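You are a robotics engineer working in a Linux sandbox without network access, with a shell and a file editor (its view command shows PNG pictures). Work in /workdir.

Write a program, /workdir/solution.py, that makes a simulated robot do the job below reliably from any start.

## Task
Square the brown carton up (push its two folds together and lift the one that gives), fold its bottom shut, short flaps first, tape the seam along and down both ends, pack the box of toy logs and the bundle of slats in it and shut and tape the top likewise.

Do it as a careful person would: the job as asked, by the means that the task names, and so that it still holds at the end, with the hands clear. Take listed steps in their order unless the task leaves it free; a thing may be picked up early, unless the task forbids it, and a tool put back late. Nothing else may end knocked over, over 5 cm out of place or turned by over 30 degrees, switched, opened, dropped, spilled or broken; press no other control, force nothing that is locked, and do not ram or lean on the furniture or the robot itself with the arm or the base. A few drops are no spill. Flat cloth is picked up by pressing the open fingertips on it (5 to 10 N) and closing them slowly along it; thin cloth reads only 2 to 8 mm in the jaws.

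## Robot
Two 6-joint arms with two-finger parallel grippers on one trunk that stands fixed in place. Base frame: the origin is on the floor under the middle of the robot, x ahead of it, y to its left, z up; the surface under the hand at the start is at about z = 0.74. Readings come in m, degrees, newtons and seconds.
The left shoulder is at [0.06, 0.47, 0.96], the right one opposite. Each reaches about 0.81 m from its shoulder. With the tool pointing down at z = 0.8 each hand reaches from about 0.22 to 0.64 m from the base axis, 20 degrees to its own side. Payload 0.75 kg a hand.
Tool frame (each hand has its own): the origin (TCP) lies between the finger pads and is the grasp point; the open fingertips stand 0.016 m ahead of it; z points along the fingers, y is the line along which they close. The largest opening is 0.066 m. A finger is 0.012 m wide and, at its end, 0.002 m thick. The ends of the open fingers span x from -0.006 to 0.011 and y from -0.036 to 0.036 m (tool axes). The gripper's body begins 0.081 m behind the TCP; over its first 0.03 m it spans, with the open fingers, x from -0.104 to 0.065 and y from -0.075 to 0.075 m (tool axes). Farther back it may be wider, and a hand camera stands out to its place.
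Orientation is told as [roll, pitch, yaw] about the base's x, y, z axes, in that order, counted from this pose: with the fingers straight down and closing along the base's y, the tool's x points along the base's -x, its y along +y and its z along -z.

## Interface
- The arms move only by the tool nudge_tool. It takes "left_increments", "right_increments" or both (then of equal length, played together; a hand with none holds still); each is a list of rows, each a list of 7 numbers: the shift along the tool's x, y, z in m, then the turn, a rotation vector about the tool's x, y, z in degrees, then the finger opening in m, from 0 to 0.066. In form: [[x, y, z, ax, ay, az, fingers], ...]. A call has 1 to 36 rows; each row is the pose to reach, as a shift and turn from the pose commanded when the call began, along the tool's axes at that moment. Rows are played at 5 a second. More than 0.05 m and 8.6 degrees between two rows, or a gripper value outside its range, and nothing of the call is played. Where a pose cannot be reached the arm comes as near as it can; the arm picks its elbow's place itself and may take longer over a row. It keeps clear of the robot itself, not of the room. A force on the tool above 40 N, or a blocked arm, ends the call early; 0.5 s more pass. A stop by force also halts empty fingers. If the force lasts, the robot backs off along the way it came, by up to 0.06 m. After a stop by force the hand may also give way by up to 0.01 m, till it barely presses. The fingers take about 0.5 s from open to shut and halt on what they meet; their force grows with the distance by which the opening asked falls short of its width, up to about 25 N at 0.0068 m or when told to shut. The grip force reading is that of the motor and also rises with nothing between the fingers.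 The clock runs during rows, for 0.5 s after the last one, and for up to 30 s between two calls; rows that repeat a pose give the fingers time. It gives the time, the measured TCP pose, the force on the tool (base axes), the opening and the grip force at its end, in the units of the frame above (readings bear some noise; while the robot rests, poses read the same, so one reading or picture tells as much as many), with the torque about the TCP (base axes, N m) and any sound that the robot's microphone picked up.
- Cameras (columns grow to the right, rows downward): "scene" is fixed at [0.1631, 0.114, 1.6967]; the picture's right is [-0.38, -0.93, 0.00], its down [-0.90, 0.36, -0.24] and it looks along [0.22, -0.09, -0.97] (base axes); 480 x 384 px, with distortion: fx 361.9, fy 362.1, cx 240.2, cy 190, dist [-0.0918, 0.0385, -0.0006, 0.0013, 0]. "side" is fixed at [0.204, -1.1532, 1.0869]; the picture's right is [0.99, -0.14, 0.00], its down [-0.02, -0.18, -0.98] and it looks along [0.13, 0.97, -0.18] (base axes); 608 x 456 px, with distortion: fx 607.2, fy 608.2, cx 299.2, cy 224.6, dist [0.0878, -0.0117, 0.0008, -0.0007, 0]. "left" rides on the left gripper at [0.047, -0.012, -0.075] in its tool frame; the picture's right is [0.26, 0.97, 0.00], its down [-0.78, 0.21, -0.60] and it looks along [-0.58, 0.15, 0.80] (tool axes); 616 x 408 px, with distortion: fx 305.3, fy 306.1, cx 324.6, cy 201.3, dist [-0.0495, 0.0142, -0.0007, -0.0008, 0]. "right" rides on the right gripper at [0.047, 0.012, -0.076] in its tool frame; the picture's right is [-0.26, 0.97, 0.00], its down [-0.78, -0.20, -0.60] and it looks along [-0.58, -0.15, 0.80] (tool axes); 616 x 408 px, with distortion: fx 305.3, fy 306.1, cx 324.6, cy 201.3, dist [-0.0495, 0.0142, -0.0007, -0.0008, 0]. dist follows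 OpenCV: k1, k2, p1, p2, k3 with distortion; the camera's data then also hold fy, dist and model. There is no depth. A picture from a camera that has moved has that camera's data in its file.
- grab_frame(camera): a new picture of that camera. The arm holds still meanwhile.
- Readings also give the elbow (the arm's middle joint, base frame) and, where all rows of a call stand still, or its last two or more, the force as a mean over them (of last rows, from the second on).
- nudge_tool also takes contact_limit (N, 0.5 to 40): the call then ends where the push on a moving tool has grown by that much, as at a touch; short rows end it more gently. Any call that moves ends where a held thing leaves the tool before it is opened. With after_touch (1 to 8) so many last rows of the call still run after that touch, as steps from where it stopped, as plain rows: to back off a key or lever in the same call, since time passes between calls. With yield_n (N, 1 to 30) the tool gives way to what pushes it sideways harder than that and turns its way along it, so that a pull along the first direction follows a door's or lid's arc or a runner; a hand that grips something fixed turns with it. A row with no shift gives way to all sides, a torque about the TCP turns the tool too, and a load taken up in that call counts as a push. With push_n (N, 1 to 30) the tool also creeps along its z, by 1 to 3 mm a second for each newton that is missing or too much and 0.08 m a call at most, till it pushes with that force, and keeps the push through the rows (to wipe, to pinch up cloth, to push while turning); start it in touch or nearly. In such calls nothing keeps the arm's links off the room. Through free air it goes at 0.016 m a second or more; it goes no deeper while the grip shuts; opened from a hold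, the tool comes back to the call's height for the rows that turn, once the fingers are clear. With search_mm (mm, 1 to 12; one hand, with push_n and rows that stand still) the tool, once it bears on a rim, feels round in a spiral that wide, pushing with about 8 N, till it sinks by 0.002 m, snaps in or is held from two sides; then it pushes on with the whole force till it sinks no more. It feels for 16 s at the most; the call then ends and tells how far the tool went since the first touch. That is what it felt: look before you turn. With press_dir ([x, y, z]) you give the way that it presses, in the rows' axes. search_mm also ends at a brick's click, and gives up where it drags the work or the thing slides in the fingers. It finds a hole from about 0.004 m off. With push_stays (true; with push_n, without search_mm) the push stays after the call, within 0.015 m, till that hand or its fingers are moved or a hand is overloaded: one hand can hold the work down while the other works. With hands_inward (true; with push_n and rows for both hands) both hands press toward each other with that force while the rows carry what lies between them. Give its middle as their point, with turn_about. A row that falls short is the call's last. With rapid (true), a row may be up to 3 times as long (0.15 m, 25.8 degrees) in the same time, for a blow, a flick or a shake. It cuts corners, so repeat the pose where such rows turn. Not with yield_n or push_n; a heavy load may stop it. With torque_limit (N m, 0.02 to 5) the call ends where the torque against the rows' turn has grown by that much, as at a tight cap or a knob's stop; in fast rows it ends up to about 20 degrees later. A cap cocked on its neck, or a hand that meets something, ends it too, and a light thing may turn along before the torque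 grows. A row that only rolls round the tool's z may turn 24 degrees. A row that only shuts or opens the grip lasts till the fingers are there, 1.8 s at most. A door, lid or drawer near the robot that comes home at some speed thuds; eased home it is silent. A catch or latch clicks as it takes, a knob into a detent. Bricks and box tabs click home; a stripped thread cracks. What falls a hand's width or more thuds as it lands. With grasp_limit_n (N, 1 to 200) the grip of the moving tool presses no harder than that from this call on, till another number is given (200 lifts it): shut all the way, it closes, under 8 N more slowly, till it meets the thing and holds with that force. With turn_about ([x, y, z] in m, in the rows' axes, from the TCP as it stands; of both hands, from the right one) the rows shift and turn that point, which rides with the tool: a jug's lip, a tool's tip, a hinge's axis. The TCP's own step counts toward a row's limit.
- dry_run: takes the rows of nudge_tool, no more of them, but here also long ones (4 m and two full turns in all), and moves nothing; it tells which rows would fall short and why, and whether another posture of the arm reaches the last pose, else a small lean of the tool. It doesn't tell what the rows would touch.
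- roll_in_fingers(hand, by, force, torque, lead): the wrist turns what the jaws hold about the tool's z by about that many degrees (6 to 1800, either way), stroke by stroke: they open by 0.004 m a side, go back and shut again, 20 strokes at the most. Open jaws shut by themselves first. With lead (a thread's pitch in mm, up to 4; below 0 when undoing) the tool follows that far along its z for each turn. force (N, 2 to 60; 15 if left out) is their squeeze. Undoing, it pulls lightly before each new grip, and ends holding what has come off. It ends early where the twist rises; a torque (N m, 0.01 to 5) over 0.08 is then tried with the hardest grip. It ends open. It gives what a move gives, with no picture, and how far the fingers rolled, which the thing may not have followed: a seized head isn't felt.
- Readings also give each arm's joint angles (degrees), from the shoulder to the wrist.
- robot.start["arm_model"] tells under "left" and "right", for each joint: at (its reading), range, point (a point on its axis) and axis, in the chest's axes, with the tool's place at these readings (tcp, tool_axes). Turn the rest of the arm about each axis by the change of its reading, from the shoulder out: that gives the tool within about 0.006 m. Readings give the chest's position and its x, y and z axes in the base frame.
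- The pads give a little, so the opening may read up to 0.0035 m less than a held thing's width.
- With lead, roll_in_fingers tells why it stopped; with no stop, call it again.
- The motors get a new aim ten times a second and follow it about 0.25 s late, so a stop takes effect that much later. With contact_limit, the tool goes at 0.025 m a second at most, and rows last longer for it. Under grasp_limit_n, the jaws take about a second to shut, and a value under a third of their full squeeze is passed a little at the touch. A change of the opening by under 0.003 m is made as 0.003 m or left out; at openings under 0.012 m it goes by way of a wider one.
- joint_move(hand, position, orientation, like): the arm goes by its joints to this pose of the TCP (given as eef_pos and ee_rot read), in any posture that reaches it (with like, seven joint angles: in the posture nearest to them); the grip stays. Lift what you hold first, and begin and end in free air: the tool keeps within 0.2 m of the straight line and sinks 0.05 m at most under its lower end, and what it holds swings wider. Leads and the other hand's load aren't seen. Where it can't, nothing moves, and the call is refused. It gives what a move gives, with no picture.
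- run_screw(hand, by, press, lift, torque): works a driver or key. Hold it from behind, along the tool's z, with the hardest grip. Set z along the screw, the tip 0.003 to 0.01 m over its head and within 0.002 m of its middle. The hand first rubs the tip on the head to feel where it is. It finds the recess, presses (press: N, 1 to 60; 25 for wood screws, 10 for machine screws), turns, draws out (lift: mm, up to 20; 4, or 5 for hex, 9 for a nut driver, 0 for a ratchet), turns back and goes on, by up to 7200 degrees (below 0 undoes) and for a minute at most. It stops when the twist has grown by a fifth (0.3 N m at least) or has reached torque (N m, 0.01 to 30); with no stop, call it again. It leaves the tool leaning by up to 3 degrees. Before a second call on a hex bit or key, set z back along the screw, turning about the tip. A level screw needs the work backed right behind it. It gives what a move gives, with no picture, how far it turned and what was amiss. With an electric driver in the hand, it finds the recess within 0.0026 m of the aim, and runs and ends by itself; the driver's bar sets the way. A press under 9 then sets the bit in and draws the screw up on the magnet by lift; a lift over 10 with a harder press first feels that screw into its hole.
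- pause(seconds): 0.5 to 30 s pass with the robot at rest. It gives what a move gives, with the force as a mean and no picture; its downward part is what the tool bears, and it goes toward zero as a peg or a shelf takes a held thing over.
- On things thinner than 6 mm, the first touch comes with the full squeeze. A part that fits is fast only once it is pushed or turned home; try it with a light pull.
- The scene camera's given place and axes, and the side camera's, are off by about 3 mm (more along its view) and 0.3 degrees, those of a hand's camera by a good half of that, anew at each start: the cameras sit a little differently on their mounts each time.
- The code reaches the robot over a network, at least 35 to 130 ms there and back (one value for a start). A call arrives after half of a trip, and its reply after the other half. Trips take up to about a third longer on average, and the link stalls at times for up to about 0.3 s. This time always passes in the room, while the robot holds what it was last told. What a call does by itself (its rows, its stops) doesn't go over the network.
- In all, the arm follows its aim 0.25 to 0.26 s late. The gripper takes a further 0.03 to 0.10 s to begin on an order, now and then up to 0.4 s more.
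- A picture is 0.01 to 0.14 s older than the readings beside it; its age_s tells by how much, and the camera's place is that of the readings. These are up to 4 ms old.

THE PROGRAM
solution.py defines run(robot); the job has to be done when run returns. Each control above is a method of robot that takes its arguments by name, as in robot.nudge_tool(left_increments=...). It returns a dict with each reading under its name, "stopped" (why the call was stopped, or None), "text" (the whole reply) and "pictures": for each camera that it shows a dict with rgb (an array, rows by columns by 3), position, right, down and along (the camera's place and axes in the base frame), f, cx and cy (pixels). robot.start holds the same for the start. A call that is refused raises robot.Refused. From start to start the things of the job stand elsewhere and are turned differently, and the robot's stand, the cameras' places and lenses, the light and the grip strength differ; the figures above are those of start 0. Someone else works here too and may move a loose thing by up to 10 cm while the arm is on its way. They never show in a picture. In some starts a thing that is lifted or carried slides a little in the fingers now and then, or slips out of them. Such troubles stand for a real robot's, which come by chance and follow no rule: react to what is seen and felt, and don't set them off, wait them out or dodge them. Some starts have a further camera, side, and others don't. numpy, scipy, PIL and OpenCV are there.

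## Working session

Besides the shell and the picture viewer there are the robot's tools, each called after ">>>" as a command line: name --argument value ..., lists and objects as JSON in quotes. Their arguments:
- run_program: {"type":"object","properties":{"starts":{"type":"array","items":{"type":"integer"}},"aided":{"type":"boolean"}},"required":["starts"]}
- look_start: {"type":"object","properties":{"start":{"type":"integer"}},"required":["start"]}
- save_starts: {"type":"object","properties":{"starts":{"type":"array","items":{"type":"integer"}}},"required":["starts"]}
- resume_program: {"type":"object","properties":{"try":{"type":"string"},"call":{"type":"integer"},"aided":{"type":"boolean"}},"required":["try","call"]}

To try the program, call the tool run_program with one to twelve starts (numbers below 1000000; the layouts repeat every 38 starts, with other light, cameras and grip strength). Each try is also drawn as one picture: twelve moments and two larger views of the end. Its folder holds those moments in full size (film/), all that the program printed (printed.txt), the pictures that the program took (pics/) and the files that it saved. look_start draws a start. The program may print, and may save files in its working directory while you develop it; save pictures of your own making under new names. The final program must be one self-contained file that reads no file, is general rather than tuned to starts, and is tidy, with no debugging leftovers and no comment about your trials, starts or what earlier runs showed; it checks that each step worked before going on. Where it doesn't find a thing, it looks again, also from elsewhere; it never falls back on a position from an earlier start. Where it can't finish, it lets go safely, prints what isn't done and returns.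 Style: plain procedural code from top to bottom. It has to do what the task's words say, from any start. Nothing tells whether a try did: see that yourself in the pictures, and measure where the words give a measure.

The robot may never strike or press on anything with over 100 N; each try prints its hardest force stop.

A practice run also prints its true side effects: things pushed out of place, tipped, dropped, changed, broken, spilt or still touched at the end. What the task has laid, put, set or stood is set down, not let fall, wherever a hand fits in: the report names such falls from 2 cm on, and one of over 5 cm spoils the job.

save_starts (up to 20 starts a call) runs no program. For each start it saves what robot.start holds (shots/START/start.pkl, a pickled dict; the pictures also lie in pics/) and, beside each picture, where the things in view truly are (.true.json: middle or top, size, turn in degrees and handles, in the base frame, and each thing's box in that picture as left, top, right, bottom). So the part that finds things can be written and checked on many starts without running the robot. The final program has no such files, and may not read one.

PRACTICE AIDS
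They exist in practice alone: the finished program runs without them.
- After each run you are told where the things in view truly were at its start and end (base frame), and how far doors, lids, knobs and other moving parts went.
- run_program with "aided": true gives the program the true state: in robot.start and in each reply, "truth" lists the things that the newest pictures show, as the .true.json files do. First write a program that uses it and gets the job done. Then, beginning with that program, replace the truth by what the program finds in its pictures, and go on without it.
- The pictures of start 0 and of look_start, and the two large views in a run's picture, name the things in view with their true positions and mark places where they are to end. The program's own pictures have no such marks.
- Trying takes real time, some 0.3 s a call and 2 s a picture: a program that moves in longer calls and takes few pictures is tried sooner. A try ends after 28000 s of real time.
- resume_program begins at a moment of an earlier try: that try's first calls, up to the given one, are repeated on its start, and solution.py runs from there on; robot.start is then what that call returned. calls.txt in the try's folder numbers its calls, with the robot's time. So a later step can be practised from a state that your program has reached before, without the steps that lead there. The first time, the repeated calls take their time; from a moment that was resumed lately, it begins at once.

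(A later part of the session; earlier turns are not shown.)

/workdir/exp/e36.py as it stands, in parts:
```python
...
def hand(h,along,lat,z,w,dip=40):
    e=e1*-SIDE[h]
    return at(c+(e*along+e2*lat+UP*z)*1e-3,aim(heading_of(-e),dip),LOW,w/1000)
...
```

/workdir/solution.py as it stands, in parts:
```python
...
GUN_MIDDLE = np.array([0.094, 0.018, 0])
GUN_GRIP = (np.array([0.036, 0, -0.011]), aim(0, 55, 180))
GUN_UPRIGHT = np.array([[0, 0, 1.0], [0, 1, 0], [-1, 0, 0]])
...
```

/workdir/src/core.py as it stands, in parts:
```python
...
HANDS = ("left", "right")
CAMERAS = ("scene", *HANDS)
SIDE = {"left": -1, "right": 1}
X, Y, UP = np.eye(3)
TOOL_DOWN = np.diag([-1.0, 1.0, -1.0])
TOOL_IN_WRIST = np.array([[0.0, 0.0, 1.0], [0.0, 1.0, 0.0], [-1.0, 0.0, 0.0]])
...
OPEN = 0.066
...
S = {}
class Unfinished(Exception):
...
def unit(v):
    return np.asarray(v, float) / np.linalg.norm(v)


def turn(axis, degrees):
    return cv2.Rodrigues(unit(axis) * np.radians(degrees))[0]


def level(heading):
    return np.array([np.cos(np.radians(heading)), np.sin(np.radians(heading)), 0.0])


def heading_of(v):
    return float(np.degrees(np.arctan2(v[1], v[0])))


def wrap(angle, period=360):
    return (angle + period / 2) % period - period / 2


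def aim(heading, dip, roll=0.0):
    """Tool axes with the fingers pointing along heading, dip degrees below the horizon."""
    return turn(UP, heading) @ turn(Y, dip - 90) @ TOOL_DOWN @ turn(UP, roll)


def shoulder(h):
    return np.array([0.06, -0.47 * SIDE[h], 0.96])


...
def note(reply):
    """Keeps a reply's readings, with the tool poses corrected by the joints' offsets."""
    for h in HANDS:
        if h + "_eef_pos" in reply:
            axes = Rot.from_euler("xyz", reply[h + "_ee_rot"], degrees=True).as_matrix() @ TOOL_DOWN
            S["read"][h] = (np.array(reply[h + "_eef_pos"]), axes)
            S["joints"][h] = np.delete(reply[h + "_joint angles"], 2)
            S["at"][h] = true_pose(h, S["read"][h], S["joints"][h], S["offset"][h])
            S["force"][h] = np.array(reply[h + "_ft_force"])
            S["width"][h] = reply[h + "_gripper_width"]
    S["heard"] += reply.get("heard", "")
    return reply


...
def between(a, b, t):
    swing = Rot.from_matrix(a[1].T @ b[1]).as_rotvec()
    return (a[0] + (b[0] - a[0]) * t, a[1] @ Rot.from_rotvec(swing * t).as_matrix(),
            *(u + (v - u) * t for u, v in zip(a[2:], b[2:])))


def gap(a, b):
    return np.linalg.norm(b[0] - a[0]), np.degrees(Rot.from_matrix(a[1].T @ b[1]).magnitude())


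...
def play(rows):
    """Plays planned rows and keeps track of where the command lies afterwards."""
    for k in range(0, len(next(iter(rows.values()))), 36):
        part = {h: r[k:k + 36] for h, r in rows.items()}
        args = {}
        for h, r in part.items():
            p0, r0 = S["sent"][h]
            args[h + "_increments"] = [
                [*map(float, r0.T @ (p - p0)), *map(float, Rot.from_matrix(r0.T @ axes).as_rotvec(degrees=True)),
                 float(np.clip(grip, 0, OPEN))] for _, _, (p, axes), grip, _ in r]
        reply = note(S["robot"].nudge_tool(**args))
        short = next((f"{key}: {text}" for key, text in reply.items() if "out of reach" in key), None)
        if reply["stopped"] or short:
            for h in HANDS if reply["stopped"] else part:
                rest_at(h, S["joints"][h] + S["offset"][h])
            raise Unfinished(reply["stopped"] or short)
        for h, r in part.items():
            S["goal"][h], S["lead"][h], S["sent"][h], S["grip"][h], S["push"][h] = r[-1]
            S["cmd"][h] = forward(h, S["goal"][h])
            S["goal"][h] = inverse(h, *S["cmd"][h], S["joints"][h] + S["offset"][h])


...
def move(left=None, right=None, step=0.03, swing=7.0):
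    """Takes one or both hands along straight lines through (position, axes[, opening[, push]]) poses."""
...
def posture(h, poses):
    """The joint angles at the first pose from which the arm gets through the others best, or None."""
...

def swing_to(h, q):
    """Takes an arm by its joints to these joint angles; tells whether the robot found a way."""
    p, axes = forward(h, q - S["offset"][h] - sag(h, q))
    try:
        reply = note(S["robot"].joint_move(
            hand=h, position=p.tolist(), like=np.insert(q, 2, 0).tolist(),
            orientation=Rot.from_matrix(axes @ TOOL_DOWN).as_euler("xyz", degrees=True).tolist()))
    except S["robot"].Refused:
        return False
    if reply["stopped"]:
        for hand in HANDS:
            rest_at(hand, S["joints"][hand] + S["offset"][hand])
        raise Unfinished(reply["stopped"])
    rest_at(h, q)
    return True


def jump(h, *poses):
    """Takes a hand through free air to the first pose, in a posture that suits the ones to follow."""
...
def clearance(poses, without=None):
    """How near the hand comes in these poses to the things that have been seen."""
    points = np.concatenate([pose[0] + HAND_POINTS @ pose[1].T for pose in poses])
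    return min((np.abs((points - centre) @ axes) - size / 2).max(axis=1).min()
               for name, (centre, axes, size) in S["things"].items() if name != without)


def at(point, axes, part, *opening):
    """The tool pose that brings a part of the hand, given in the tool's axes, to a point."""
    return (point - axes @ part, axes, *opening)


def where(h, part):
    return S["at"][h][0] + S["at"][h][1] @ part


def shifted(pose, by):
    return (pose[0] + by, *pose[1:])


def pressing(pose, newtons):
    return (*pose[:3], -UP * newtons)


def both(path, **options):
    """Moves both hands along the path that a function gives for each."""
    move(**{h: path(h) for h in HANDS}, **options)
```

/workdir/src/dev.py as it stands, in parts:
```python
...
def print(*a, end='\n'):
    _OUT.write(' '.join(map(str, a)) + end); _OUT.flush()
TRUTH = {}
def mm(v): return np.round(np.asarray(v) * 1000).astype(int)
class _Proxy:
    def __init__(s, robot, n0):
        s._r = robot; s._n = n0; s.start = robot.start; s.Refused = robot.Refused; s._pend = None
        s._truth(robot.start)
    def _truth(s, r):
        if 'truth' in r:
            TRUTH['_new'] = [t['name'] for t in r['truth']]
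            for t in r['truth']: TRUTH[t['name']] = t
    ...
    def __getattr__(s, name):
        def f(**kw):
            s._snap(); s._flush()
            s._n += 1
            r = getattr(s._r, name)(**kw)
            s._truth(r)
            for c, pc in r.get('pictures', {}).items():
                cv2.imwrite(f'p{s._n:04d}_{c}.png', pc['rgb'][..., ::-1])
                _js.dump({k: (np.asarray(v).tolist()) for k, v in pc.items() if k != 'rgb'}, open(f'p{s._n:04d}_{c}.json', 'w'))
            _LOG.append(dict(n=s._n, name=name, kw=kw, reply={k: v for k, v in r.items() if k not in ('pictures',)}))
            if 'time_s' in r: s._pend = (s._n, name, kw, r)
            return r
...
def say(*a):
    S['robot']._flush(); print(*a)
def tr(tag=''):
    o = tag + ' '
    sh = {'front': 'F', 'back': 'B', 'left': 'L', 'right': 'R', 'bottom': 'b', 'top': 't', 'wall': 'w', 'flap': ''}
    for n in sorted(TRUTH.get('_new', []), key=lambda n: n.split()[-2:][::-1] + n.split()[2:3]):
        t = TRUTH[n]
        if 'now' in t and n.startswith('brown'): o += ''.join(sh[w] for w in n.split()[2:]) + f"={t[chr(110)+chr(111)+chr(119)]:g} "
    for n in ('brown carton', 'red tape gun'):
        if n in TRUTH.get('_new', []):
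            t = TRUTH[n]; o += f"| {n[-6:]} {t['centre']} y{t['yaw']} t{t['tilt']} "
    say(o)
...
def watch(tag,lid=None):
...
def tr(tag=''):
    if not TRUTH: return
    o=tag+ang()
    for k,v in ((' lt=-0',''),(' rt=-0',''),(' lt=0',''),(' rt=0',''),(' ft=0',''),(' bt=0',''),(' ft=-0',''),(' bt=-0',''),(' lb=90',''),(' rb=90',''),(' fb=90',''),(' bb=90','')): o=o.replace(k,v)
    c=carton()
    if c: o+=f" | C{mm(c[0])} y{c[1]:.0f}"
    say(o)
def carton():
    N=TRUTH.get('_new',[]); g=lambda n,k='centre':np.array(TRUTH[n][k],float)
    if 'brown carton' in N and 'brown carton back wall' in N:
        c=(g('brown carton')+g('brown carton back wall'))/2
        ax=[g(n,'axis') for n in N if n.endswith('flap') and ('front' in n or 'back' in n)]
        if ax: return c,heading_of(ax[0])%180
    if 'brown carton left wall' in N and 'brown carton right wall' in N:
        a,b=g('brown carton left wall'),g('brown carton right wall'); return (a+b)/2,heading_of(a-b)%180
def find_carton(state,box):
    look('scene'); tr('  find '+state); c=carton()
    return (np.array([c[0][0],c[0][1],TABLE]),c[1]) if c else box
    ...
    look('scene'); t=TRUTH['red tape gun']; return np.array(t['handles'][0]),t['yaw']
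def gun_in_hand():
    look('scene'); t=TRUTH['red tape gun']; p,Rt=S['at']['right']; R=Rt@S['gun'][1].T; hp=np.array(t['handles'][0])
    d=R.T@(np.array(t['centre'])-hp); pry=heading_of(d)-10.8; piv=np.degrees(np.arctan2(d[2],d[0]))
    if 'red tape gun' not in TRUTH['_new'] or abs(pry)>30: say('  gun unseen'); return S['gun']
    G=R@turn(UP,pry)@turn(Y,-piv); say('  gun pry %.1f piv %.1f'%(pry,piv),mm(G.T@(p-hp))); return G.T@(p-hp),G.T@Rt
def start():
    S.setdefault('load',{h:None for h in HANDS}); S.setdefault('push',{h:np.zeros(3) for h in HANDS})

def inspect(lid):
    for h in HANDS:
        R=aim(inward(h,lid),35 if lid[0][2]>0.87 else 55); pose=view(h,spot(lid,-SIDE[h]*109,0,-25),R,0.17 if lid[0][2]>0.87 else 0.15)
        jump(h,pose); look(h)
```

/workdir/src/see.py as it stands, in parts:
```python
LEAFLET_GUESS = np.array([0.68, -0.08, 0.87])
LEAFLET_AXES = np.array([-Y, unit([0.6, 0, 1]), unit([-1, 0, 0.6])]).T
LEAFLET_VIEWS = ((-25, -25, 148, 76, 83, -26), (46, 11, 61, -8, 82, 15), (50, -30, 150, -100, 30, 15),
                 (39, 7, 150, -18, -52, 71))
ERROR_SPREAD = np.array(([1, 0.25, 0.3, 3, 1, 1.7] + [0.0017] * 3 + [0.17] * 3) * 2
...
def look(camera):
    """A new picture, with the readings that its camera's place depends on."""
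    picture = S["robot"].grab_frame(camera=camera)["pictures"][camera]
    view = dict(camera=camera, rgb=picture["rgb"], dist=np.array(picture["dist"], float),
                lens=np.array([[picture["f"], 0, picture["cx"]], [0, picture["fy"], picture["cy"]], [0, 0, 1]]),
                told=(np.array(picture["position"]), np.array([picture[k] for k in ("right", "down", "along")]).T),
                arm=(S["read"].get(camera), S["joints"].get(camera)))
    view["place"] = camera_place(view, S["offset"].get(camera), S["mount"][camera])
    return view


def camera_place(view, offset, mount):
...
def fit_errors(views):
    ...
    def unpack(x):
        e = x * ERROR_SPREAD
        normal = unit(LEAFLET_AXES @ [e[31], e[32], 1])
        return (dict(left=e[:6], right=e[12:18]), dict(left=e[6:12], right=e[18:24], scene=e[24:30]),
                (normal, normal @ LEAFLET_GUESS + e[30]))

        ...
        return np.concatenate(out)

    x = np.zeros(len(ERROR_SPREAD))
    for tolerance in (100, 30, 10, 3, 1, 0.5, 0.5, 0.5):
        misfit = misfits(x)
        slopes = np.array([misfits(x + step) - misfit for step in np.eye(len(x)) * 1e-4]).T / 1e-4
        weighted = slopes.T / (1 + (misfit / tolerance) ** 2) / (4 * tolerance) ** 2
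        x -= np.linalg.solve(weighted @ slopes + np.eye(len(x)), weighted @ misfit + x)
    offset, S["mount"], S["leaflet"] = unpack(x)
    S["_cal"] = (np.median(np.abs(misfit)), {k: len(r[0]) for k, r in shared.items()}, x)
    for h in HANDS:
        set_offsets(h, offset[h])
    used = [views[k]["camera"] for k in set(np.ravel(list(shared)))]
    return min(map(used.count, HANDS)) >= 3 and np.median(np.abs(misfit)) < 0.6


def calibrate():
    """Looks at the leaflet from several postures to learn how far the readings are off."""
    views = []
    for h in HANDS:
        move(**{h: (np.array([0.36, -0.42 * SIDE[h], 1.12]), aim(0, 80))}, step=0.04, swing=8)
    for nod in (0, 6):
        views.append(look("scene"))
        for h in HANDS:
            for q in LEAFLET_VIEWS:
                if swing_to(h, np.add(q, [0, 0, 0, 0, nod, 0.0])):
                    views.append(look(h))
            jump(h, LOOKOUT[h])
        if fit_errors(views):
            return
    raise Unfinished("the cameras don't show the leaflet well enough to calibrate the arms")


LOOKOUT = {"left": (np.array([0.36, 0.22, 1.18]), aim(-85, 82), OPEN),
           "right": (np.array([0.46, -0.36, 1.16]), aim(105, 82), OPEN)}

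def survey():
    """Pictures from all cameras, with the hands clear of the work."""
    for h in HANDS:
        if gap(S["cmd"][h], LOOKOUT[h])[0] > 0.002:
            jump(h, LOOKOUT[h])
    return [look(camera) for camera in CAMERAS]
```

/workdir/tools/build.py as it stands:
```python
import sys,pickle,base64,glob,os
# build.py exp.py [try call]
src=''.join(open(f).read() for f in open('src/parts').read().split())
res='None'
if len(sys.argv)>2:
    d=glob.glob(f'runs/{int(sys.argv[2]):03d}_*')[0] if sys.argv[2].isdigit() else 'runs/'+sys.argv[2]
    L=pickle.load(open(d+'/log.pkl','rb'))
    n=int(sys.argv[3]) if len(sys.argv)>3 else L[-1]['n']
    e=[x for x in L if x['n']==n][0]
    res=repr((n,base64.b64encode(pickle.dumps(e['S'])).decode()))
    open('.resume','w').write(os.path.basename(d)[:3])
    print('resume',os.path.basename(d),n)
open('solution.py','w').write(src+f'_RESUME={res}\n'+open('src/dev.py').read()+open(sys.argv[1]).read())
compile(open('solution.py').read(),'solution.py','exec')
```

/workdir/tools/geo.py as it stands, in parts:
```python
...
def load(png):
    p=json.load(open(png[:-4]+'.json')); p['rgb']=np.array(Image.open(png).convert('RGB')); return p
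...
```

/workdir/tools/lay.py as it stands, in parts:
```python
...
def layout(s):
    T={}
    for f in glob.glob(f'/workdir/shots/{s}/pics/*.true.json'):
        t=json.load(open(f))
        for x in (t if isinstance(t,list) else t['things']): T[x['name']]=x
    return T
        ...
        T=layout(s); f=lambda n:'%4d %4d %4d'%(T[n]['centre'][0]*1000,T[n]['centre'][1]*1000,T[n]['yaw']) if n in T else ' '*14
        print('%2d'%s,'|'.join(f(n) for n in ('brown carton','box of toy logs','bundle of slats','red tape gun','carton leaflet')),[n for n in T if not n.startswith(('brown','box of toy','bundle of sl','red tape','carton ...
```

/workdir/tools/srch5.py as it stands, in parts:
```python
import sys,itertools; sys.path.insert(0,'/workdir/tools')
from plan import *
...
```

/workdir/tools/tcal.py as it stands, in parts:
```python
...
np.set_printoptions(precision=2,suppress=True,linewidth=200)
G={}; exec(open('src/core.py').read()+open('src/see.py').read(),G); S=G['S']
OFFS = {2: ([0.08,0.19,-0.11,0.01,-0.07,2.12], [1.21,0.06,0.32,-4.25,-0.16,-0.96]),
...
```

```bash
cd /workdir; python3 - <<'E'
s=open('src/see.py').read()
s=s.replace('''LEAFLET_VIEWS = ((-25, -25, 148, 76, 83, -26), (46, 11, 61, -8, 82, 15), (50, -30, 150, -100, 30, 15),
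                 (39, 7, 150, -18, -52, 71))''','''LEAFLET_VIEWS = ((-25, -25, 148, 76, 83, -26), (50, -30, 150, -100, 30, 15), (39, 7, 150, -18, -52, 71),
                 (46, 11, 61, -8, 82, 15))''')
s=s.replace('[0.46, -0.36, 1.16]), aim(105, 82)','[0.46, -0.36, 1.15]), aim(105, 80)')
s=s.replace('''    offset, S["mount"], S["leaflet"] = unpack(x)
''','''    offset, S["mount"], (normal, distance) = unpack(x)
''')
s=s.replace('''    used = [''','''    spots = []
    for (k, _), (rays, _) in shared.items():
        position, axes = camera_place(views[k], offset.get(views[k]["camera"]), S["mount"][views[k]["camera"]])
        rays = rays @ axes.T
        spots += list(position + rays * ((distance - normal @ position) / (rays @ normal))[:, None])
    across = unit(np.cross(UP, normal))
    axes = np.array([across, np.cross(normal, across), normal]).T
    middle = axes @ np.percentile(spots @ axes, [0.5, 99.5], axis=0).mean(axis=0)
    S["things"]["leaflet"] = (middle - 0.05 * normal, axes, np.array([0.44, 0.33, 0.1]))
    used = [''')
open('src/see.py','w').write(s)
E
cat > src/job.py <<'E'


TIP_FRONT, TIP_END, TIP_BACK = (np.array([x, 0, 0.016]) for x in (-0.001, 0.0045, 0.008))
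ROLLER = np.array([0.2325, -0.0345, 0])
GUN_MIDDLE = np.array([0.094, 0.018, 0])
GUN_GRIP = (np.array([0.036, 0, -0.011]), aim(0, 55, 180))
GUN_UPRIGHT = np.array([[0, 0, 1.0], [0, 1, 0], [-1, 0, 0]])
FLAT_PLACE = (np.array([0.42, -0.045, TABLE]), 92)
PACKING_PLACE = (np.array([0.367, -0.09, TABLE]), 116)


def spot(box, along, across=0, height=0):
    """A point given in mm to the left of, behind and above the reference point of a carton (point, heading)."""
    return box[0] + (level(box[1]) * along + level(box[1] - 90) * across + UP * height) / 1000


def inward(h, box):
    return box[1] + 90 - 90 * SIDE[h]


def from_end(h, box, along, across, height, opening=66, dip=45, part=TIP_BACK):
    """A hand that comes from its own end of the carton, its fingertips that many mm from the middle."""
    return at(spot(box, -SIDE[h] * along, across, height), aim(inward(h, box), dip), part, opening / 1000)


def raised(box, z):
    return np.array([box[0][0], box[0][1], z]), box[1]


def partway(a, b, t):
    return a[0] + (b[0] - a[0]) * t, a[1] + (b[1] - a[1]) * t


def apart(a, b, distance, angle):
    return np.linalg.norm((a[0] - b[0])[:2]) > distance or abs(wrap(a[1] - b[1], 180)) > angle


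def get_ready(shape, box, path):
    """Takes both hands to the start of their paths and makes sure that the carton is still where it was."""
    for h in HANDS:
        jump(h, *path(h))
    if apart(find_carton([look(camera) for camera in CAMERAS], shape, box), box, 0.01, 6):
        raise Unfinished("the carton has been moved")


def folding_pose(h, flat, wall, push):
    """Where a hand holds its fold of the flat carton when the short walls have risen to the given angle."""
    sin, cos = np.sin(np.radians(wall)), np.cos(np.radians(wall))
    slide = np.interp(wall, [20, 75], [0, 45])
    if h == "left":
        dip = np.interp(wall, [10, 60, 90], [72, 64, 42])
        rise = np.interp(wall, [60, 90], [0, 26])
        return from_end(h, flat, 105 + 4 * sin - slide - push / 2 - rise * cos / sin, 0,
                        12 * np.cos(np.radians(dip)) + rise, 55, dip, TIP_FRONT)
    radius = np.interp(wall, [20, 60, 90], [140, 135, 125])
    return from_end(h, flat, 105 + 4 * sin + slide - push / 2 + radius * cos, 0, 4 + radius * sin, 55,
                    np.interp(wall, [20, 90], [75, 55]), TIP_FRONT)


def shearing_pose(tube, wall, radius):
    sin, cos = np.sin(np.radians(wall)), np.cos(np.radians(wall))
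    return from_end("right", tube, 105 + radius * cos + 8 * sin, 0, 4 + radius * sin - 8 * cos, 55,
                    np.interp(wall, [90, 130], [58, 75]), TIP_FRONT)


def squaring_path(h, flat):
    path = [folding_pose(h, flat, *state) for state in ((2, -30), (20, 25), (60, 4), (90, 0))]
    if h == "right":
        path += [shearing_pose((spot(flat, -45), flat[1]), wall, 131) for wall in (138, 80)]
    return [shifted(path[0], UP * 0.1), *path]


def can_square(flat):
    """Whether both arms get through squaring up and standing up a carton that lies there."""
    for h in HANDS:
        for path in (squaring_path(h, flat), standing_paths((spot(flat, -52), flat[1] + 2))[h]):
            if posture(h, path) is None or clearance(path, "carton") < 0:
                return False
    return True


def drag_flat(flat, goal):
    def pose(h, box, height, newtons=0):
        return pressing(at(spot(box, -70 - SIDE[h] * 100, 0, height), aim(SIDE[h] * 70, 60), TIP_END, 0.0), newtons)
    get_ready("flat", flat, lambda h: [pose(h, flat, 120), pose(h, flat, 5), pose(h, goal, 5)])
    both(lambda h: pose(h, flat, 25), step=0.02)
    both(lambda h: pose(h, flat, 5, 7), step=0.006)
    both(lambda h: [pose(h, partway(flat, goal, t), 5, 7) for t in (0.25, 0.5, 0.75, 1)], step=0.008)
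    watch("dragged")
    both(lambda h: pose(h, goal, 120), step=0.02)


def square_up():
    """Pushes the two folds together, lifts the right one and bends the creases over until they stay square."""
    for _ in range(3):
        views = survey()
        note_things(views)
        flat = find_carton(views, "flat")
        if can_square(flat):
            break
        share = next((t for t in (0.2, 0.4, 0.6, 0.8) if can_square(partway(flat, FLAT_PLACE, t))), 0.8)
        drag_flat(flat, partway(flat, FLAT_PLACE, share + 0.2))
    else:
        raise Unfinished("the flat carton lies where the hands can't get at its folds")
    get_ready("flat", flat, lambda h: squaring_path(h, flat))
    both(lambda h: shifted(folding_pose(h, flat, 2, -30), UP * 0.02))
    both(lambda h: [folding_pose(h, flat, *state) for state in (
        (2, -30), (2, 0), (2, 20), (2, 30), (6, 30), (12, 30), (20, 25), (30, 15), (45, 8), (60, 4), (75, 0), (90, 0))],
        step=0.005)
    watch("square")
    tube = (spot(flat, (where("left", TIP_FRONT) - flat[0]) @ level(flat[1]) * 1000 - 109), flat[1])
    move(left=from_end("left", tube, 190, 0, 170, 66, 45), step=0.02)
    move(right=[shearing_pose(tube, wall, 131) for wall in (95, 105, 115, 125, 135, 138)], step=0.005)
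    move(right=[shearing_pose(tube, *w) for w in ((130, 134), (110, 134), (100, 138), (90, 141), (80, 145))], step=0.006)
    move(right=from_end("right", tube, 190, 0, 190, 66, 50), step=0.02)
    return find_carton(survey(), "lying", tube)


def clamp_pose(h, box, spin, dip, gap):
    """The shut left hand is a pivot on its end wall; the open right hand is spun about the carton's long axis."""
    if h == "left":
        axes = aim(min(box[1] - 180, -80), np.interp(box[0][2] - TABLE, [0.06, 0.11], [38, 30]), 45)
        return at(spot(box, 112 + gap), axes, TIP_END, 0.0)
    axes = turn(level(box[1]), spin) @ aim(inward(h, box), dip)
    return at(spot(box, -109 - gap - 5.5 * abs(np.sin(np.radians(dip)))), axes, TIP_END, OPEN)


def carrying_paths(start, goal, spins, dips, lift, swerve=0, squeeze=12):
    """For each hand: down beside the carton, onto its end wall, up, round and down to the goal, and away."""
    paths = {}
    for h in HANDS:
        before, after = clamp_pose(h, start, spins[0], dips[0], 25), clamp_pose(h, goal, spins[1], dips[1], 25)
        paths[h] = [shifted(before, UP * 0.14), before, clamp_pose(h, start, spins[0], dips[0], -squeeze)]
        for t in np.linspace(0, 1, 13):
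            point, heading = partway(start, goal, t)
            box = raised((point, heading + swerve * np.sin(np.pi * t)), lift)
            paths[h].append(clamp_pose(h, box, np.interp(t, [0, 1], spins), np.interp(t, [0, 1], dips), -squeeze))
        paths[h] += [clamp_pose(h, goal, spins[1], dips[1], -squeeze), after,
                     shifted(clamp_pose(h, goal, spins[1], dips[1], 40), UP * 0.2)]
    return paths


def carry(shape, box, paths):
    """Clamps the carton between its end walls, takes it along the paths and sets it down."""
    get_ready(shape, box, paths.get)
    both(lambda h: paths[h][1], step=0.02)
    both(lambda h: paths[h][2], step=0.005)
    both(lambda h: paths[h][3:-3], step=0.012, swing=5)
    watch("turned")
    both(lambda h: paths[h][-3:-1], step=0.006)
    both(lambda h: paths[h][-1], step=0.025)


def standing_paths(tube):
    point, heading = S["work"]
    goal = (spot((point + X * 0.006, heading), 0, 15, 114), heading - 4)
    return carrying_paths(raised(tube, TABLE + 0.089), goal, (30, 120), (32, -38), TABLE + 0.18, -5)


def stand_up(tube):
    carry("lying", tube, standing_paths(tube))
    return find_carton(survey(), "standing", S["work"])


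def turn_over(box):
    start, goal = raised(box, TABLE + 0.111), raised(PACKING_PLACE, TABLE + 0.054)
    carry("sealed", box, carrying_paths(start, goal, (182, -2), (-40, 40), TABLE + 0.195, -6))
    return find_carton(survey(), "open", PACKING_PLACE)


def slide(shape, box, goal, height):
    """Shifts the carton on the table until it stands at the goal."""
    for _ in range(3):
        if not apart(box, goal, 0.018, 8):
            return box
        carry(shape, box, carrying_paths(raised(box, height), raised(goal, height), (0, 0), (42, 42), height, squeeze=4))
        box = find_carton(survey(), shape, goal)
    raise Unfinished("the carton doesn't stay where it is put")


def astride(h, lid, finger, along, across, height, roll, opening, newtons=0, dip=45):
    """A hand astride the long flap on its left, placed by its inner (-1) or outer (1) fingertip."""
    part = np.array([0.008 if finger < 0 else 0.002, finger * opening / 2000, 0.016])
    point = spot(lid, -SIDE[h] * along, -SIDE[h] * across, height)
    return pressing(at(point, aim(inward(h, lid), dip, roll), part, opening / 1000), newtons)


def fold_short_flaps(shape, lid, depth):
    """Pushes each short flap in with two fingertips, which also keeps the carton square."""
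    def path(*rows):
        return lambda h: [pressing(from_end(h, lid, along, 0, z, 56), newtons) for along, z, newtons in rows]
    get_ready(shape, lid, lambda h: [*path((190, 130, 0), (135, 50, 0))(h), astride(h, lid, -1, 89, 32, -10, 90, 66)])
    both(path((135, 50, 0)), step=0.02)
    both(path((107, 50, 0), (87, 42, 0), (77, 24, 1), (77, 5, 4), (82, -depth, 7)), step=0.006)
    watch("short")
    both(path((82, 10, 0), (100, 35, 0), (135, 50, 0)), step=0.012)


def fold_long_flaps(lid):
    """One finger of each hand keeps a short flap down while the other rolls a long flap over it."""
    def path(finger, *rows):
        return lambda h: [astride(h, lid, finger, *row) for row in rows]
    both(path(-1, (135, 34, 50, 0, 66), (100, 34, 40, 0, 66), (86, 32, 24, 15, 66)), step=0.015)
    both(path(-1, (86, 32, 5, 25, 66, 2), (89, 32, -10, 30, 66, 10), (89, 32, -10, 40, 66, 20)), step=0.006)
    both(path(-1, (89, 32, -8, 55, 66, 22), (89, 32, -7, 65, 66, 22), (89, 32, -6, 75, 62, 22), (89, 32, -6, 90, 52, 22)),
         step=0.003, swing=3)
    watch("rolled")
    for h in HANDS[::-1]:
        move(**{h: path(1, (54, 33, 29, 90, 54, 9, 56), (57, 34, 28, 90, 60, 6, 65), (62, 35, 24, 90, 66, 6, 72))(h)},
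             step=0.004, swing=3)
        watch("out")
        move(**{h: astride(h, lid, 1, 62, 34, 2, 90, 66, 14, 74)}, step=0.005)
    watch("down")
    move(left=[astride("left", lid, 1, 62, 36, 45, 90, 66, 0, 74), astride("left", lid, 1, 70, 36, 75, 90, 66, 0, 65),
               from_end("left", lid, 70, 12, 75, dip=50), from_end("left", lid, 60, 12, 50, dip=50)], step=0.015)
    move(left=[from_end("left", lid, 58, 10, 25, dip=50), pressing(from_end("left", lid, 58, 3, 2, dip=50), 14)], step=0.006)
    move(right=[astride("right", lid, 1, 62, 34, 30, 90, 66, 0, 74), astride("right", lid, 1, 160, 32, 100, 90, 66, 0, 60)], step=0.015)


def gun_pose(lid, along, height, lean, across=0):
    """The tool pose for the gun's roller at that place over the seam, its handle leaning ahead by lean degrees."""
    grip, axes = S["gun"]
    gun = turn(UP, lid[1] + 90) @ turn(X, lean) @ GUN_UPRIGHT
    return spot(lid, along, across, height) + gun @ (grip - ROLLER), gun @ axes


def handle_pose(gun, grip):
    return gun[0] + turn(UP, gun[1]) @ grip[0], turn(UP, gun[1]) @ grip[1]


def take_gun():
    gun = S["gun_place"]
    for _ in range(4):
        hold = handle_pose(gun, GUN_GRIP)
        jump("right", (*shifted(hold, UP * 0.16), OPEN), hold)
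        gun, expected = find_gun([look("right"), look("scene")]), gun
        if apart(gun, expected, 0.02, 10):
            continue
        S["gun_place"], hold = gun, handle_pose(gun, GUN_GRIP)
        move(right=[shifted(hold, UP * 0.08), hold], step=0.014)
        move(right=[(*hold, 0.0)] * 4)
        if abs(S["width"]["right"] - 0.022) < 0.004:
            S["gun"], S["load"]["right"] = GUN_GRIP, GUN_GRIP[1].T @ (GUN_MIDDLE - GUN_GRIP[0])
            move(right=shifted(hold, UP * 0.10), step=0.012)
            move(right=shifted(hold, UP * 0.30), step=0.025)
            return
        move(right=[(*hold, OPEN)] * 3 + [shifted(hold, UP * 0.16)], step=0.02)
    raise Unfinished("the tape gun can't be picked up")


def lay_gun_down():
    hold = handle_pose(S["gun_place"], S["gun"])
    jump("right", shifted(hold, UP * 0.25), hold)
    S["gun"] = gun_in_hand()
    hold = handle_pose(S["gun_place"], S["gun"])
    move(right=[shifted(hold, UP * 0.05)], step=0.02)
    move(right=shifted(hold, UP * 0.002), step=0.005)
    S["load"]["right"] = None
    move(right=[(*hold, OPEN)] * 3 + [shifted(hold, UP * 0.2)], step=0.02)


def side_hold(lid, height):
    return at(spot(lid, 35, 56, height), aim(lid[1] + 132, 50), TIP_BACK, 0.0)


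def tape_seam(lid):
    """Rolls tape up the right end, along the seam and down the left end, and cuts it there."""
    def roll(*rows, **options):
        S["heard"] = ""
        move(right=[gun_pose(lid, *row) for row in rows], **{"step": 0.005, "swing": 3, **options})
        watch("roll", lid)
    jump("right", *[gun_pose(lid, *w) for w in ((-175, 60, -25), (-145, -40, -48), (-110, 10, -25), (100, 0, -10), (104, -44, 65))])
    S["gun"] = gun_in_hand()
    roll((-160, 10, -40), (-145, -40, -48), step=0.015, swing=4)
    S["gun"] = gun_in_hand()
    roll((-108, -40, -48))
    roll((-108, -15, -48), (-108, 5, -45), (-108, 17, -35))
    roll((-103, 16, -22), (-96, 10, -14), (-88, 2, -10), (-80, -2, -10), (-5, -2, -10))
    move(left=[from_end("left", lid, 60, 0, 30), from_end("left", lid, 80, 30, 40, 0), side_hold(lid, 40)], step=0.012, swing=5)
    move(left=side_hold(lid, -20), step=0.006)
    roll((90, -2, -10))
    roll((106, 0, 0), (116, -2, 10), (117, -4, 25), (116, 0, 65))
    gun_in_hand()
    roll((110, -2, 65), (106, -44, 65))
    if "rip" not in S["heard"]:
        roll((108, -10, 65), (99, -10, 65), (99, -44, 65))
    roll((106, -43, 45), (108, -43, 30))
    roll((135, -38, 22), (140, 50, 15), step=0.01)
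    move(right=[gun_pose(lid, 60, 80, 0), gun_pose(lid, -170, 90, -20)], step=0.025)
    move(left=[side_hold(lid, 40), from_end("left", lid, 170, 0, 120, 66, 50)], step=0.02)


def close_side(shape, shut, box, top):
    lid = raised(box, top)
    fold_short_flaps(shape, lid, 12 if top > 0.87 else 3)
    fold_long_flaps(lid)
    jump("right", LOOKOUT["right"])
    box = find_carton([look("scene"), look("right")], shut, box)
    take_gun()
    tape_seam(raised(box, top + 0.002))
    lay_gun_down()
    return find_carton(survey(), shut, box)


def splay_flaps(box):
    """Bends the two long flaps outwards, so that a hand fits between them."""
    def pose(h, angle, radius=56, newtons=0):
        sin, cos = np.sin(np.radians(angle)), np.cos(np.radians(angle))
        return (*from_end(h, lid, 0, -SIDE[h] * (72 + radius * sin - 5 * cos), radius * cos + 4 * sin, 0, 56, TIP_END),
                -SIDE[h] * newtons * level(lid[1] - 90))
    lid = raised(box, TABLE + 0.092)
    get_ready("open", box, lambda h: [from_end(h, lid, 150, -SIDE[h] * 50, 150, 0, 56), pose(h, -20, 110), pose(h, 45)])
    both(lambda h: [from_end(h, lid, 0, -SIDE[h] * 50, z, 0, 56, TIP_END) for z in (110, 54)], step=0.015)
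    both(lambda h: [pose(h, 0), *(pose(h, angle, 56, 4) for angle in (15, 30, 47))], step=0.005)
    both(lambda h: [pose(h, angle) for angle in (25, -5)], step=0.01)
    both(lambda h: [from_end(h, lid, along, -SIDE[h] * 60, z, 0, 56, TIP_END) for along, z in ((0, 110), (190, 160))], step=0.02)
    return find_carton(survey(), "splayed", box)


def picking_path(name, thing, way_in):
    """The left hand's poses in front of one of the goods, on it and above it, or None where it can't get there."""
    options = []
    for heading in (thing[1], thing[1] + 180):
        hold = at(raised(thing, TABLE + GOODS[name][2] - 0.014)[0] + level(heading) * 0.004, aim(heading, 59), TIP_END)
        path = [shifted(hold, -0.12 * hold[1][:, 2]), hold, shifted(hold, UP * 0.05),
                shifted(hold, UP * 0.17 - 0.04 * unit(hold[0] - shoulder("left")))]
        room = clearance(path, name)
        if room > 0.002 and posture("left", path + way_in) is not None:
            options.append((gap(hold, way_in[-1])[1] - 4000 * min(room, 0.02), path))
    return min(options, key=lambda option: option[0])[1] if options else None


def drag_goods(name, thing):
    """Draws one of the goods over the table with a fingertip, to where the left hand can take it."""
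    def pose(point, height, newtons=0):
        return pressing(at(point + UP * height, aim(heading_of(point - shoulder("left")), 48), TIP_END, 0.0), newtons)
    way = raised(thing, 0)[0] - [0.46, 0.16, 0]
    start = raised(thing, TABLE + GOODS[name][2])[0] + 0.007 * unit(way)
    end = start - unit(way) * min(np.linalg.norm(way), 0.1)
    jump("left", pose(start - 0.03 * unit(way), 0.15), pose(start, 0), pose(end, 0))
    move(left=pose(start, 0.02), step=0.02)
    move(left=[pose(start, 0, 5), pose(end, 0, 5)], step=0.006)
    move(left=pose(end, 0.2), step=0.02)


def pack(name, box, floor):
    """Takes one of the goods from the table and sets it down in the carton."""
    rest = (floor - TABLE + GOODS[name][2]) * 1000 - 14
    way_in = [from_end("left", raised(box, TABLE), along, 0, z, 0, 59, TIP_END) for along, z in
              ((110, 215), (30, 205), (-24, 140), (-24, rest + 25), (-24, rest))]
    S["things"]["carton"] = (spot(box, 0, 0, 82), turn(UP, box[1]), np.array([0.222, 0.185, 0.165]))
    views = survey()
    for _ in range(5):
        note_things(views)
        thing = find_goods(views, name)
        path = picking_path(name, thing, way_in)
        if path is None:
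            drag_goods(name, thing)
            views = survey()
            continue
        jump("left", (*shifted(path[0], UP * 0.12), OPEN), *path, *way_in)
        move(left=path[0])
        views = [look("left"), look("scene")]
        seen = find_goods(views, name)
        if not apart(seen, thing, 0.015, 8):
            path = picking_path(name, seen, way_in) or path
            break
        move(left=shifted(path[0], UP * 0.12))
    else:
        raise Unfinished(f"the {name} can't be picked up")
    move(left=between(path[0], path[1], 0.6), step=0.02)
    move(left=path[1], step=0.008)
    move(left=[(*path[1], 0.0)] * 4)
    move(left=[*path[2:], *way_in[:2]], step=0.02, swing=6)
    look("left"); watch("over box")
    move(left=way_in[2:4], step=0.012, swing=3)
    move(left=shifted(way_in[-1], -UP * 0.003), step=0.006)
    loose = min(GOODS[name][1] + 0.016, OPEN)
    move(left=[(*way_in[-1][:2], loose)] * 3 + [(*pose[:2], loose) for pose in way_in[-2::-1]], step=0.016, swing=4)
    return find_carton(survey(), "splayed", box)
E
cat >> src/see.py <<'E'


TABLE = 0.74
GOODS = {"box of toy logs": (0.125, 0.052, 0.042), "bundle of slats": (0.15, 0.032, 0.03)}


def note_things(views):
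    """Keeps the boxes round the goods and the tape gun, for the hands to stay clear of."""
    for name, size in GOODS.items():
        point, heading = find_goods(views, name)
        S["things"][name] = (point, turn(UP, heading), np.array(size))
    S["gun_place"] = point, heading = find_gun(views)
    S["things"]["tape gun"] = (point + turn(UP, heading) @ [0.094, 0.018, 0], turn(UP, heading), np.array([0.307, 0.125, 0.058]))
E
echo "src/core.py src/see.py src/job.py" > src/parts
python3 - <<'E'
s=open('/workdir/src/dev.py').read()
a=s.index('def find_carton('); b=s.index('def gun_in_hand')
s=s[:a]+'''def find_carton(views,shape,guess=None):
    say(f"  FIND {shape} pics {S['robot']._n-len(views)+1}-{S['robot']._n}"+others()); tr('    ')
    if shape=='flat':
        t=TRUTH['brown carton']; return np.array([*t['centre'][:2],TABLE]),t['yaw']%180
    c=carton()
    if c and shape=='lying': c=(np.array(TRUTH['brown carton']['centre'])+(c[0]-TRUTH['brown carton']['centre']),c[1])
    return (np.array([c[0][0],c[0][1],TABLE]),c[1]) if c else guess
_WAS={}
def others():
    o=''
    for n in ('box of toy logs','bundle of slats','red tape gun','carton leaflet'):
        if n in TRUTH:
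            t=TRUTH[n]; v=np.array([*mm(t['centre']),t['yaw'],t['tilt']]).astype(int)
            if n not in _WAS or np.abs(v-_WAS[n]).max()>3: o+=f' {n.split()[-1]}{v}'; _WAS[n]=v
    return o
def find_goods(views,name):
    o=others()
    if o: say('  ',o)
    t=TRUTH[name]; return np.array(t['centre']),t['yaw']
def find_gun(views):
    o=others()
    if o: say('  ',o)
    t=TRUTH['red tape gun']; return np.array(t['handles'][0]),t['yaw']
'''+s[b:]
s=s.replace("    look('scene'); t=TRUTH['red tape gun']; p,Rt","    look('scene'); look('right'); t=TRUTH['red tape gun']; p,Rt")
s=s.replace('''            TRUTH['_new'] = [t['name'] for t in r['truth']]''','''            TRUTH['_new'] = sorted(set([t['name'] for t in r['truth']] + (TRUTH.get('_new', []) if s._last == 'grab_frame' else [])))''')
s=s.replace("s._pend = None\n        s._truth(robot.start)","s._pend = None; s._last = None\n        s._truth(robot.start)")
s=s.replace("            r = getattr(s._r, name)(**kw)\n            s._truth(r)","            try: r = getattr(s._r, name)(**kw)\n            except s.Refused as e:\n                print(f'#{s._n} REFUSED {name} {e}'); raise\n            s._truth(r); s._last = name")
a=s.index('def inspect(')
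s=s[:a]
s=s.replace("def start():\n    S.setdefault('load',{h:None for h in HANDS}); S.setdefault('push',{h:np.zeros(3) for h in HANDS})\n","def start(): pass\n")
open('/workdir/src/dev.py','w').write(s)
E
cat > exp/i1.py <<'E'
def step(f,*a):
    for k in range(3):
        say('==',f.__name__)
        try: return f(*a)
        except Unfinished as e:
            say('!! ',e)
            if 'been moved' not in str(e) or k==2: raise
            for h in HANDS: move(**{h:shifted(S['cmd'][h],UP*0.05)})
            v=survey()
            if f is not square_up:
                i=[j for j,x in enumerate(a) if isinstance(x,tuple)][0]; a=list(a); a[i]=find_carton(v,'open',a[i])
def experiment():
    calibrate(); c=S['_cal']; say('cal %.2f'%c[0],len(c[1]),S['offset']['left'].round(1),S['offset']['right'].round(1),mm(S['things']['leaflet'][0]))
    v=survey(); note_things(v)
    far=any(np.abs(mm(TRUTH['box of toy logs']['centre'][:2])-p).max()<4 for p in ([408,164],[428,179],[397,136]))
    S['work']=(np.array([0.395,-0.135,TABLE]),131) if far else (np.array([0.362,-0.13,TABLE]),132)
    box=step(square_up)
    box=step(stand_up,box)
    box=step(slide,'standing',box,S['work'],TABLE+0.1)
    box=step(close_side,'standing','sealed',box,0.902)
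    box=step(turn_over,box)
    box=step(splay_flaps,box)
    box=step(pack,'box of toy logs',box,0.748)
    box=step(pack,'bundle of slats',box,0.790)
    box=step(slide,'splayed',box,S['work'],TABLE+0.06)
    box=step(close_side,'splayed','shut',box,0.832)
    say('DONE')
E
python3 tools/build.py exp/i1.py
cat > tools/fake.py <<'E'
"""kinematic stand-in: runs solution.py's job with idealised finders on the layouts given"""
import sys,os,pickle,numpy as np
sys.path.insert(0,"/workdir/tools"); from lay import layout
from scipy.spatial.transform import Rotation as Rot
src=open('solution.py').read(); os.makedirs('/tmp/fake',exist_ok=True); os.chdir('/tmp/fake')
def one(n):
    st=pickle.load(open(f'/workdir/shots/{n}/start.pkl','rb')); G={}; exec(compile(src,'solution.py','exec'),G); S=G['S']; msg=[]
    T={**layout(2),**layout(n)}; T.update(pickle.load(open('/workdir/tools/extra.pkl','rb')).get(n,{}) if os.path.exists('/workdir/tools/extra.pkl') else {})
    class Ref(Exception): pass
    class F:
        Refused=Ref; start=st; t=0
        def rep(s,**new):
            r=dict(time_s=s.t,stopped=None,text='')
            for h in G['HANDS']:
                if h in new: q=new[h][0]; q=q+G['sag'](h,q); w=new[h][1]
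                else: q=S['joints'][h]; w=S['width'][h]
                if w==0 and h=='right': w=0.022
                p,R=G['forward'](h,q)
                r.update({h+'_eef_pos':p,h+'_ee_rot':Rot.from_matrix(R@G['TOOL_DOWN']).as_euler('xyz',degrees=True),h+'_joint angles':np.insert(q,2,0),h+'_ft_force':np.zeros(3),h+'_gripper_width':w,'heard':'rip, snap'})
            return r
        def nudge_tool(s,**k):
            new={}
            for h in G['HANDS']:
                if h+'_increments' in k:
                    p,R=S['sent'][h]; q=S['joints'][h]; last=np.zeros(7); rows=np.array(k[h+'_increments'])
                    for r in rows:
                        if np.linalg.norm(r[:3]-last[:3])>0.05 or (Rot.from_rotvec(last[3:6],degrees=True).inv()*Rot.from_rotvec(r[3:6],degrees=True)).magnitude()>np.radians(8.6): msg.append(f'ROW TOO LONG {h}')
                        last=r; m=G['inverse'](h,p+R@r[:3],R@Rot.from_rotvec(r[3:6],degrees=True).as_matrix(),q)
                        if np.abs(m-q).max()>30: msg.append(f"fast {h[0]} {who()} {np.abs(m-q).max():.0f}")
                        q=m
                    new[h]=(q,r[6])
            s.t+=0.2*len(rows)+0.6; return s.rep(**new)
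        def joint_move(s,hand,position,orientation,like):
            if who()!='calibrate': msg.append(f"swing {hand[0]} {who()} {np.abs(np.delete(like,2)-S['joints'][hand]).max():.0f}")
            s.t+=2; return s.rep(**{hand:(G['inverse'](hand,np.array(position),Rot.from_euler('xyz',orientation,degrees=True).as_matrix()@G['TOOL_DOWN'],np.delete(like,2)),S['width'][hand])})
        def grab_frame(s,camera): return dict(pictures={camera:st['pictures'][camera]})
    def who():
        import inspect
        return [f.function for f in inspect.stack(0) if f.filename=='solution.py' and f.function not in('f','play','move','both','jump','swing_to','get_ready','carry','roll')][0]
    def fit(v):
        S['_cal']=(0,{}); t=T['carton leaflet']; ax=G['turn'](G['UP'],t['yaw']+90)@G['LEAFLET_AXES']
        S['things']['leaflet']=(np.array(t['centre'])+ax[:,2]*-0.02,ax,np.array([.44,.33,.1])); return True
    def fc(v,shape,guess=None):
        if shape=='flat': t=T['brown carton']; return np.array([*t['centre'][:2],0.74]),t['yaw']%180
        if shape=='lying' and 'tube' not in T: T['tube']=(G['spot'](guess,-5),guess[1]+2)
        return T['tube'] if shape=='lying' else G['raised'](guess,0.74)
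    df,dg=G['drag_flat'],G['drag_goods']
    def drag_flat(a,b): msg.append(f"DRAG flat {G['mm'](b[0]-a[0])[:2]} {b[1]-a[1]:.0f}"); df(a,b); T['brown carton']=dict(centre=b[0],yaw=b[1])
    def drag_goods(n,t):
        msg.append(f'DRAG {n[-5:]}'); dg(n,t); w=t[0]-[.46,.16,t[0][2]]; G['TRUTH'][n]=dict(G['TRUTH'][n],centre=t[0]-G['unit'](w)*min(np.linalg.norm(w),.1))
    g,R=G['GUN_GRIP']
    G.update(fit_errors=fit,find_carton=fc,drag_flat=drag_flat,drag_goods=drag_goods,watch=lambda*a:None,gun_in_hand=lambda:(g,G['turn'](G['Y'],-13.5)@R))
    G['cv2']=type('c',(),dict(vars(G['cv2']),imwrite=lambda*a:0))
    G['TRUTH'].update(T); G['TRUTH']['_new']=[]
    f=F(); G['run'](f); t=open('log.txt').read()
    print(n,'t%.0f'%f.t,[l for l in t.split('\n') if l.startswith('==')][-1:] if 'Traceback' in t else 'ok',t[t.index('Traceback'):][-(700 if len(sys.argv)==2 else 90):] if 'Traceback' in t else '',*dict.fromkeys(msg),sep='; ')
for n in sys.argv[1:] or range(38): one(int(n))
E
time python3 tools/fake.py 2
```

```text
2; t521; ok; ; swing l stand_up 160; swing l survey 134; swing l turn_over 127; swing r turn_over 156; swing l survey 137; swing l slide 133; swing l survey 145
real	0m2.551s
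user	0m2.581s
sys	0m0.080s
```

```bash
cd /workdir; time python3 tools/fake.py | sed 's/swing [lr] \(stand_up\|survey\|turn_over\|slide\) [0-9]*;\? \?//g' | cut -c1-260
```

```text
0; t518; ok; ; 
1; t74; ['== square_up']; t at its folds")
Unfinished: the flat carton lies where the hands can't get at its folds

; DRAG flat [69 13] -4; DRAG flat [0 0] 0
2; t521; ok; ; 
3; t72; ['== square_up']; t at its folds")
Unfinished: the flat carton lies where the hands can't get at its folds

; DRAG flat [-17  15] 2; DRAG flat [0 0] 0
4; t551; ok; ; DRAG flat [-18  13] 7; fast r take_gun 31; DRAG slats; 
5; t501; ok; ; swing r take_gun 227; swing r tape_seam 202; swing r lay_gun_down 161; swing r tape_seam 215; swing r lay_gun_down 170
6; t537; ok; ; DRAG slats; 
7; t167; ['== close_side']; t reach {np.round(p, 3)}")
Unfinished: the right hand can't reach [ 0.449 -0.474  1.058]

; DRAG flat [-13  26] 5; swing r take_gun 181; fast r take_gun 46; fast r take_gun 44; fast r take_gun 182; fast r take_gun 35
8; t534; ok; ; fast r take_gun 32; fast r take_gun 33; fast r take_gun 37; fast r lay_gun_down 35; fast r lay_gun_down 32; fast r lay_gun_down 37; DRAG slats; 
9; t74; ['== square_up']; t at its folds")
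Unfinished: the flat carton lies where the hands can't get at its folds

; DRAG flat [-50 -11] -5; DRAG flat [0 0] 0
10; t73; ['== square_up']; t at its folds")
Unfinished: the flat carton lies where the hands can't get at its folds

; DRAG flat [-67  15] 2; DRAG flat [0 0] 0
11; t73; ['== square_up']; t at its folds")
Unfinished: the flat carton lies where the hands can't get at its folds

; DRAG flat [-17 -35] 2; DRAG flat [0 0] 0
12; t517; ok; ; fast r take_gun 32; fast r take_gun 33; fast r take_gun 37; fast r lay_gun_down 35; fast r lay_gun_down 32; fast r lay_gun_down 37; 
13; t522; ok; ; fast r lay_gun_down 33; fast r lay_gun_down 34; 
14; t73; ['== square_up']; t at its folds")
Unfinished: the flat carton lies where the hands can't get at its folds

; DRAG flat [-17 -35] 2; DRAG flat [0 0] 0
15; t521; ok; ; fast l square_up 36; fast l square_up 31; 
16; t139; ['== close_side']; ere")
Unfinished: the right hand can't reach [ 0.404 -0.474  0.918] and go on from there

; 
17; t501; ok; ; fast l square_up 45; fast l square_up 57; fast l square_up 31; swing r take_gun 238; fast r take_gun 30; swing r tape_seam 209; swing r lay_gun_down 172; swing r tape_seam 222; swing r lay_gun_down 181
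18; t73; ['== square_up']; t at its folds")
Unfinished: the flat carton lies where the hands can't get at its folds

; DRAG flat [-8  0] 29; DRAG flat [0 0] 0
19; t516; ok; ; fast r take_gun 49; fast r take_gun 41; fast r take_gun 45; fast r take_gun 46; fast r lay_gun_down 48; fast r lay_gun_down 43; fast r lay_gun_down 54; fast r lay_gun_down 33; 
20; t97; ['== close_side']; ere")
Unfinished: the right hand can't reach [ 0.523 -0.283  1.049] and go on from there

; 
21; t534; ok; ; DRAG flat [ 9 40] 19; 
22; t521; ok; ; DRAG flat [10 30] -1; swing r take_gun 175; fast r take_gun 31; fast r take_gun 38; fast r take_gun 183; fast r take_gun 30; fast r take_gun 33; swing r tape_seam 215; swing r lay_gun_down 184; fast r lay_gun_down 40; fast r lay_gun_down 33; fa
23; t524; ok; ; fast r take_gun 32; fast r take_gun 40; fast r take_gun 31; fast r take_gun 33; fast r lay_gun_down 41; fast r lay_gun_down 34; fast r lay_gun_down 42; fast r lay_gun_down 33; 
24; t519; ok; ; fast r take_gun 32; fast r take_gun 33; fast r take_gun 37; fast r lay_gun_down 35; fast r lay_gun_down 32; fast r lay_gun_down 37; 
25; t520; ok; ; fast r take_gun 41; fast r take_gun 34; fast r take_gun 36; fast r take_gun 47; fast r lay_gun_down 37; fast r lay_gun_down 39; fast r lay_gun_down 43; 
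26; t73; ['== square_up']; t at its folds")
Unfinished: the flat carton lies where the hands can't get at its folds

; DRAG flat [-17  15] 2; DRAG flat [0 0] 0
27; t506; ok; ; swing r take_gun 223; swing r tape_seam 200; swing r lay_gun_down 157; swing r tape_seam 212; swing r lay_gun_down 166
28; t151; ['== close_side']; t reach {np.round(p, 3)}")
Unfinished: the right hand can't reach [ 0.467 -0.477  0.983]

; swing r take_gun 181; fast r take_gun 47; fast r take_gun 39
29; t73; ['== square_up']; t at its folds")
Unfinished: the flat carton lies where the hands can't get at its folds

; DRAG flat [-17 -35] 2; DRAG flat [0 0] 0
30; t520; ok; ; 
31; t519; ok; ; fast r take_gun 32; fast r take_gun 33; fast r take_gun 37; fast r lay_gun_down 35; fast r lay_gun_down 32; fast r lay_gun_down 37; 
32; t73; ['== square_up']; t at its folds")
Unfinished: the flat carton lies where the hands can't get at its folds

; DRAG flat [-17 -35] 2; DRAG flat [0 0] 0
33; t548; ok; ; fast r take_gun 33; DRAG  logs; DRAG slats; 
34; t74; ['== square_up']; t at its folds")
Unfinished: the flat carton lies where the hands can't get at its folds

; DRAG flat [-28  23] 3; DRAG flat [0 0] 0
35; t220; ['== close_side']; ere")
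Unfinished: the right hand can't reach [ 0.398 -0.442  1.008] and go on from there

; fast r take_gun 49; fast r take_gun 48; fast r take_gun 32; fast r take_gun 50; fast r take_gun 41
36; t521; ok; ; fast l pack 31; fast l pack 30; 
37; t73; ['== square_up']; t at its folds")
Unfinished: the flat carton lies where the hands can't get at its folds

; DRAG flat [-17 -35] 2; DRAG flat [0 0] 0
real	0m53.485s
user	0m53.059s
sys	0m0.384s
```

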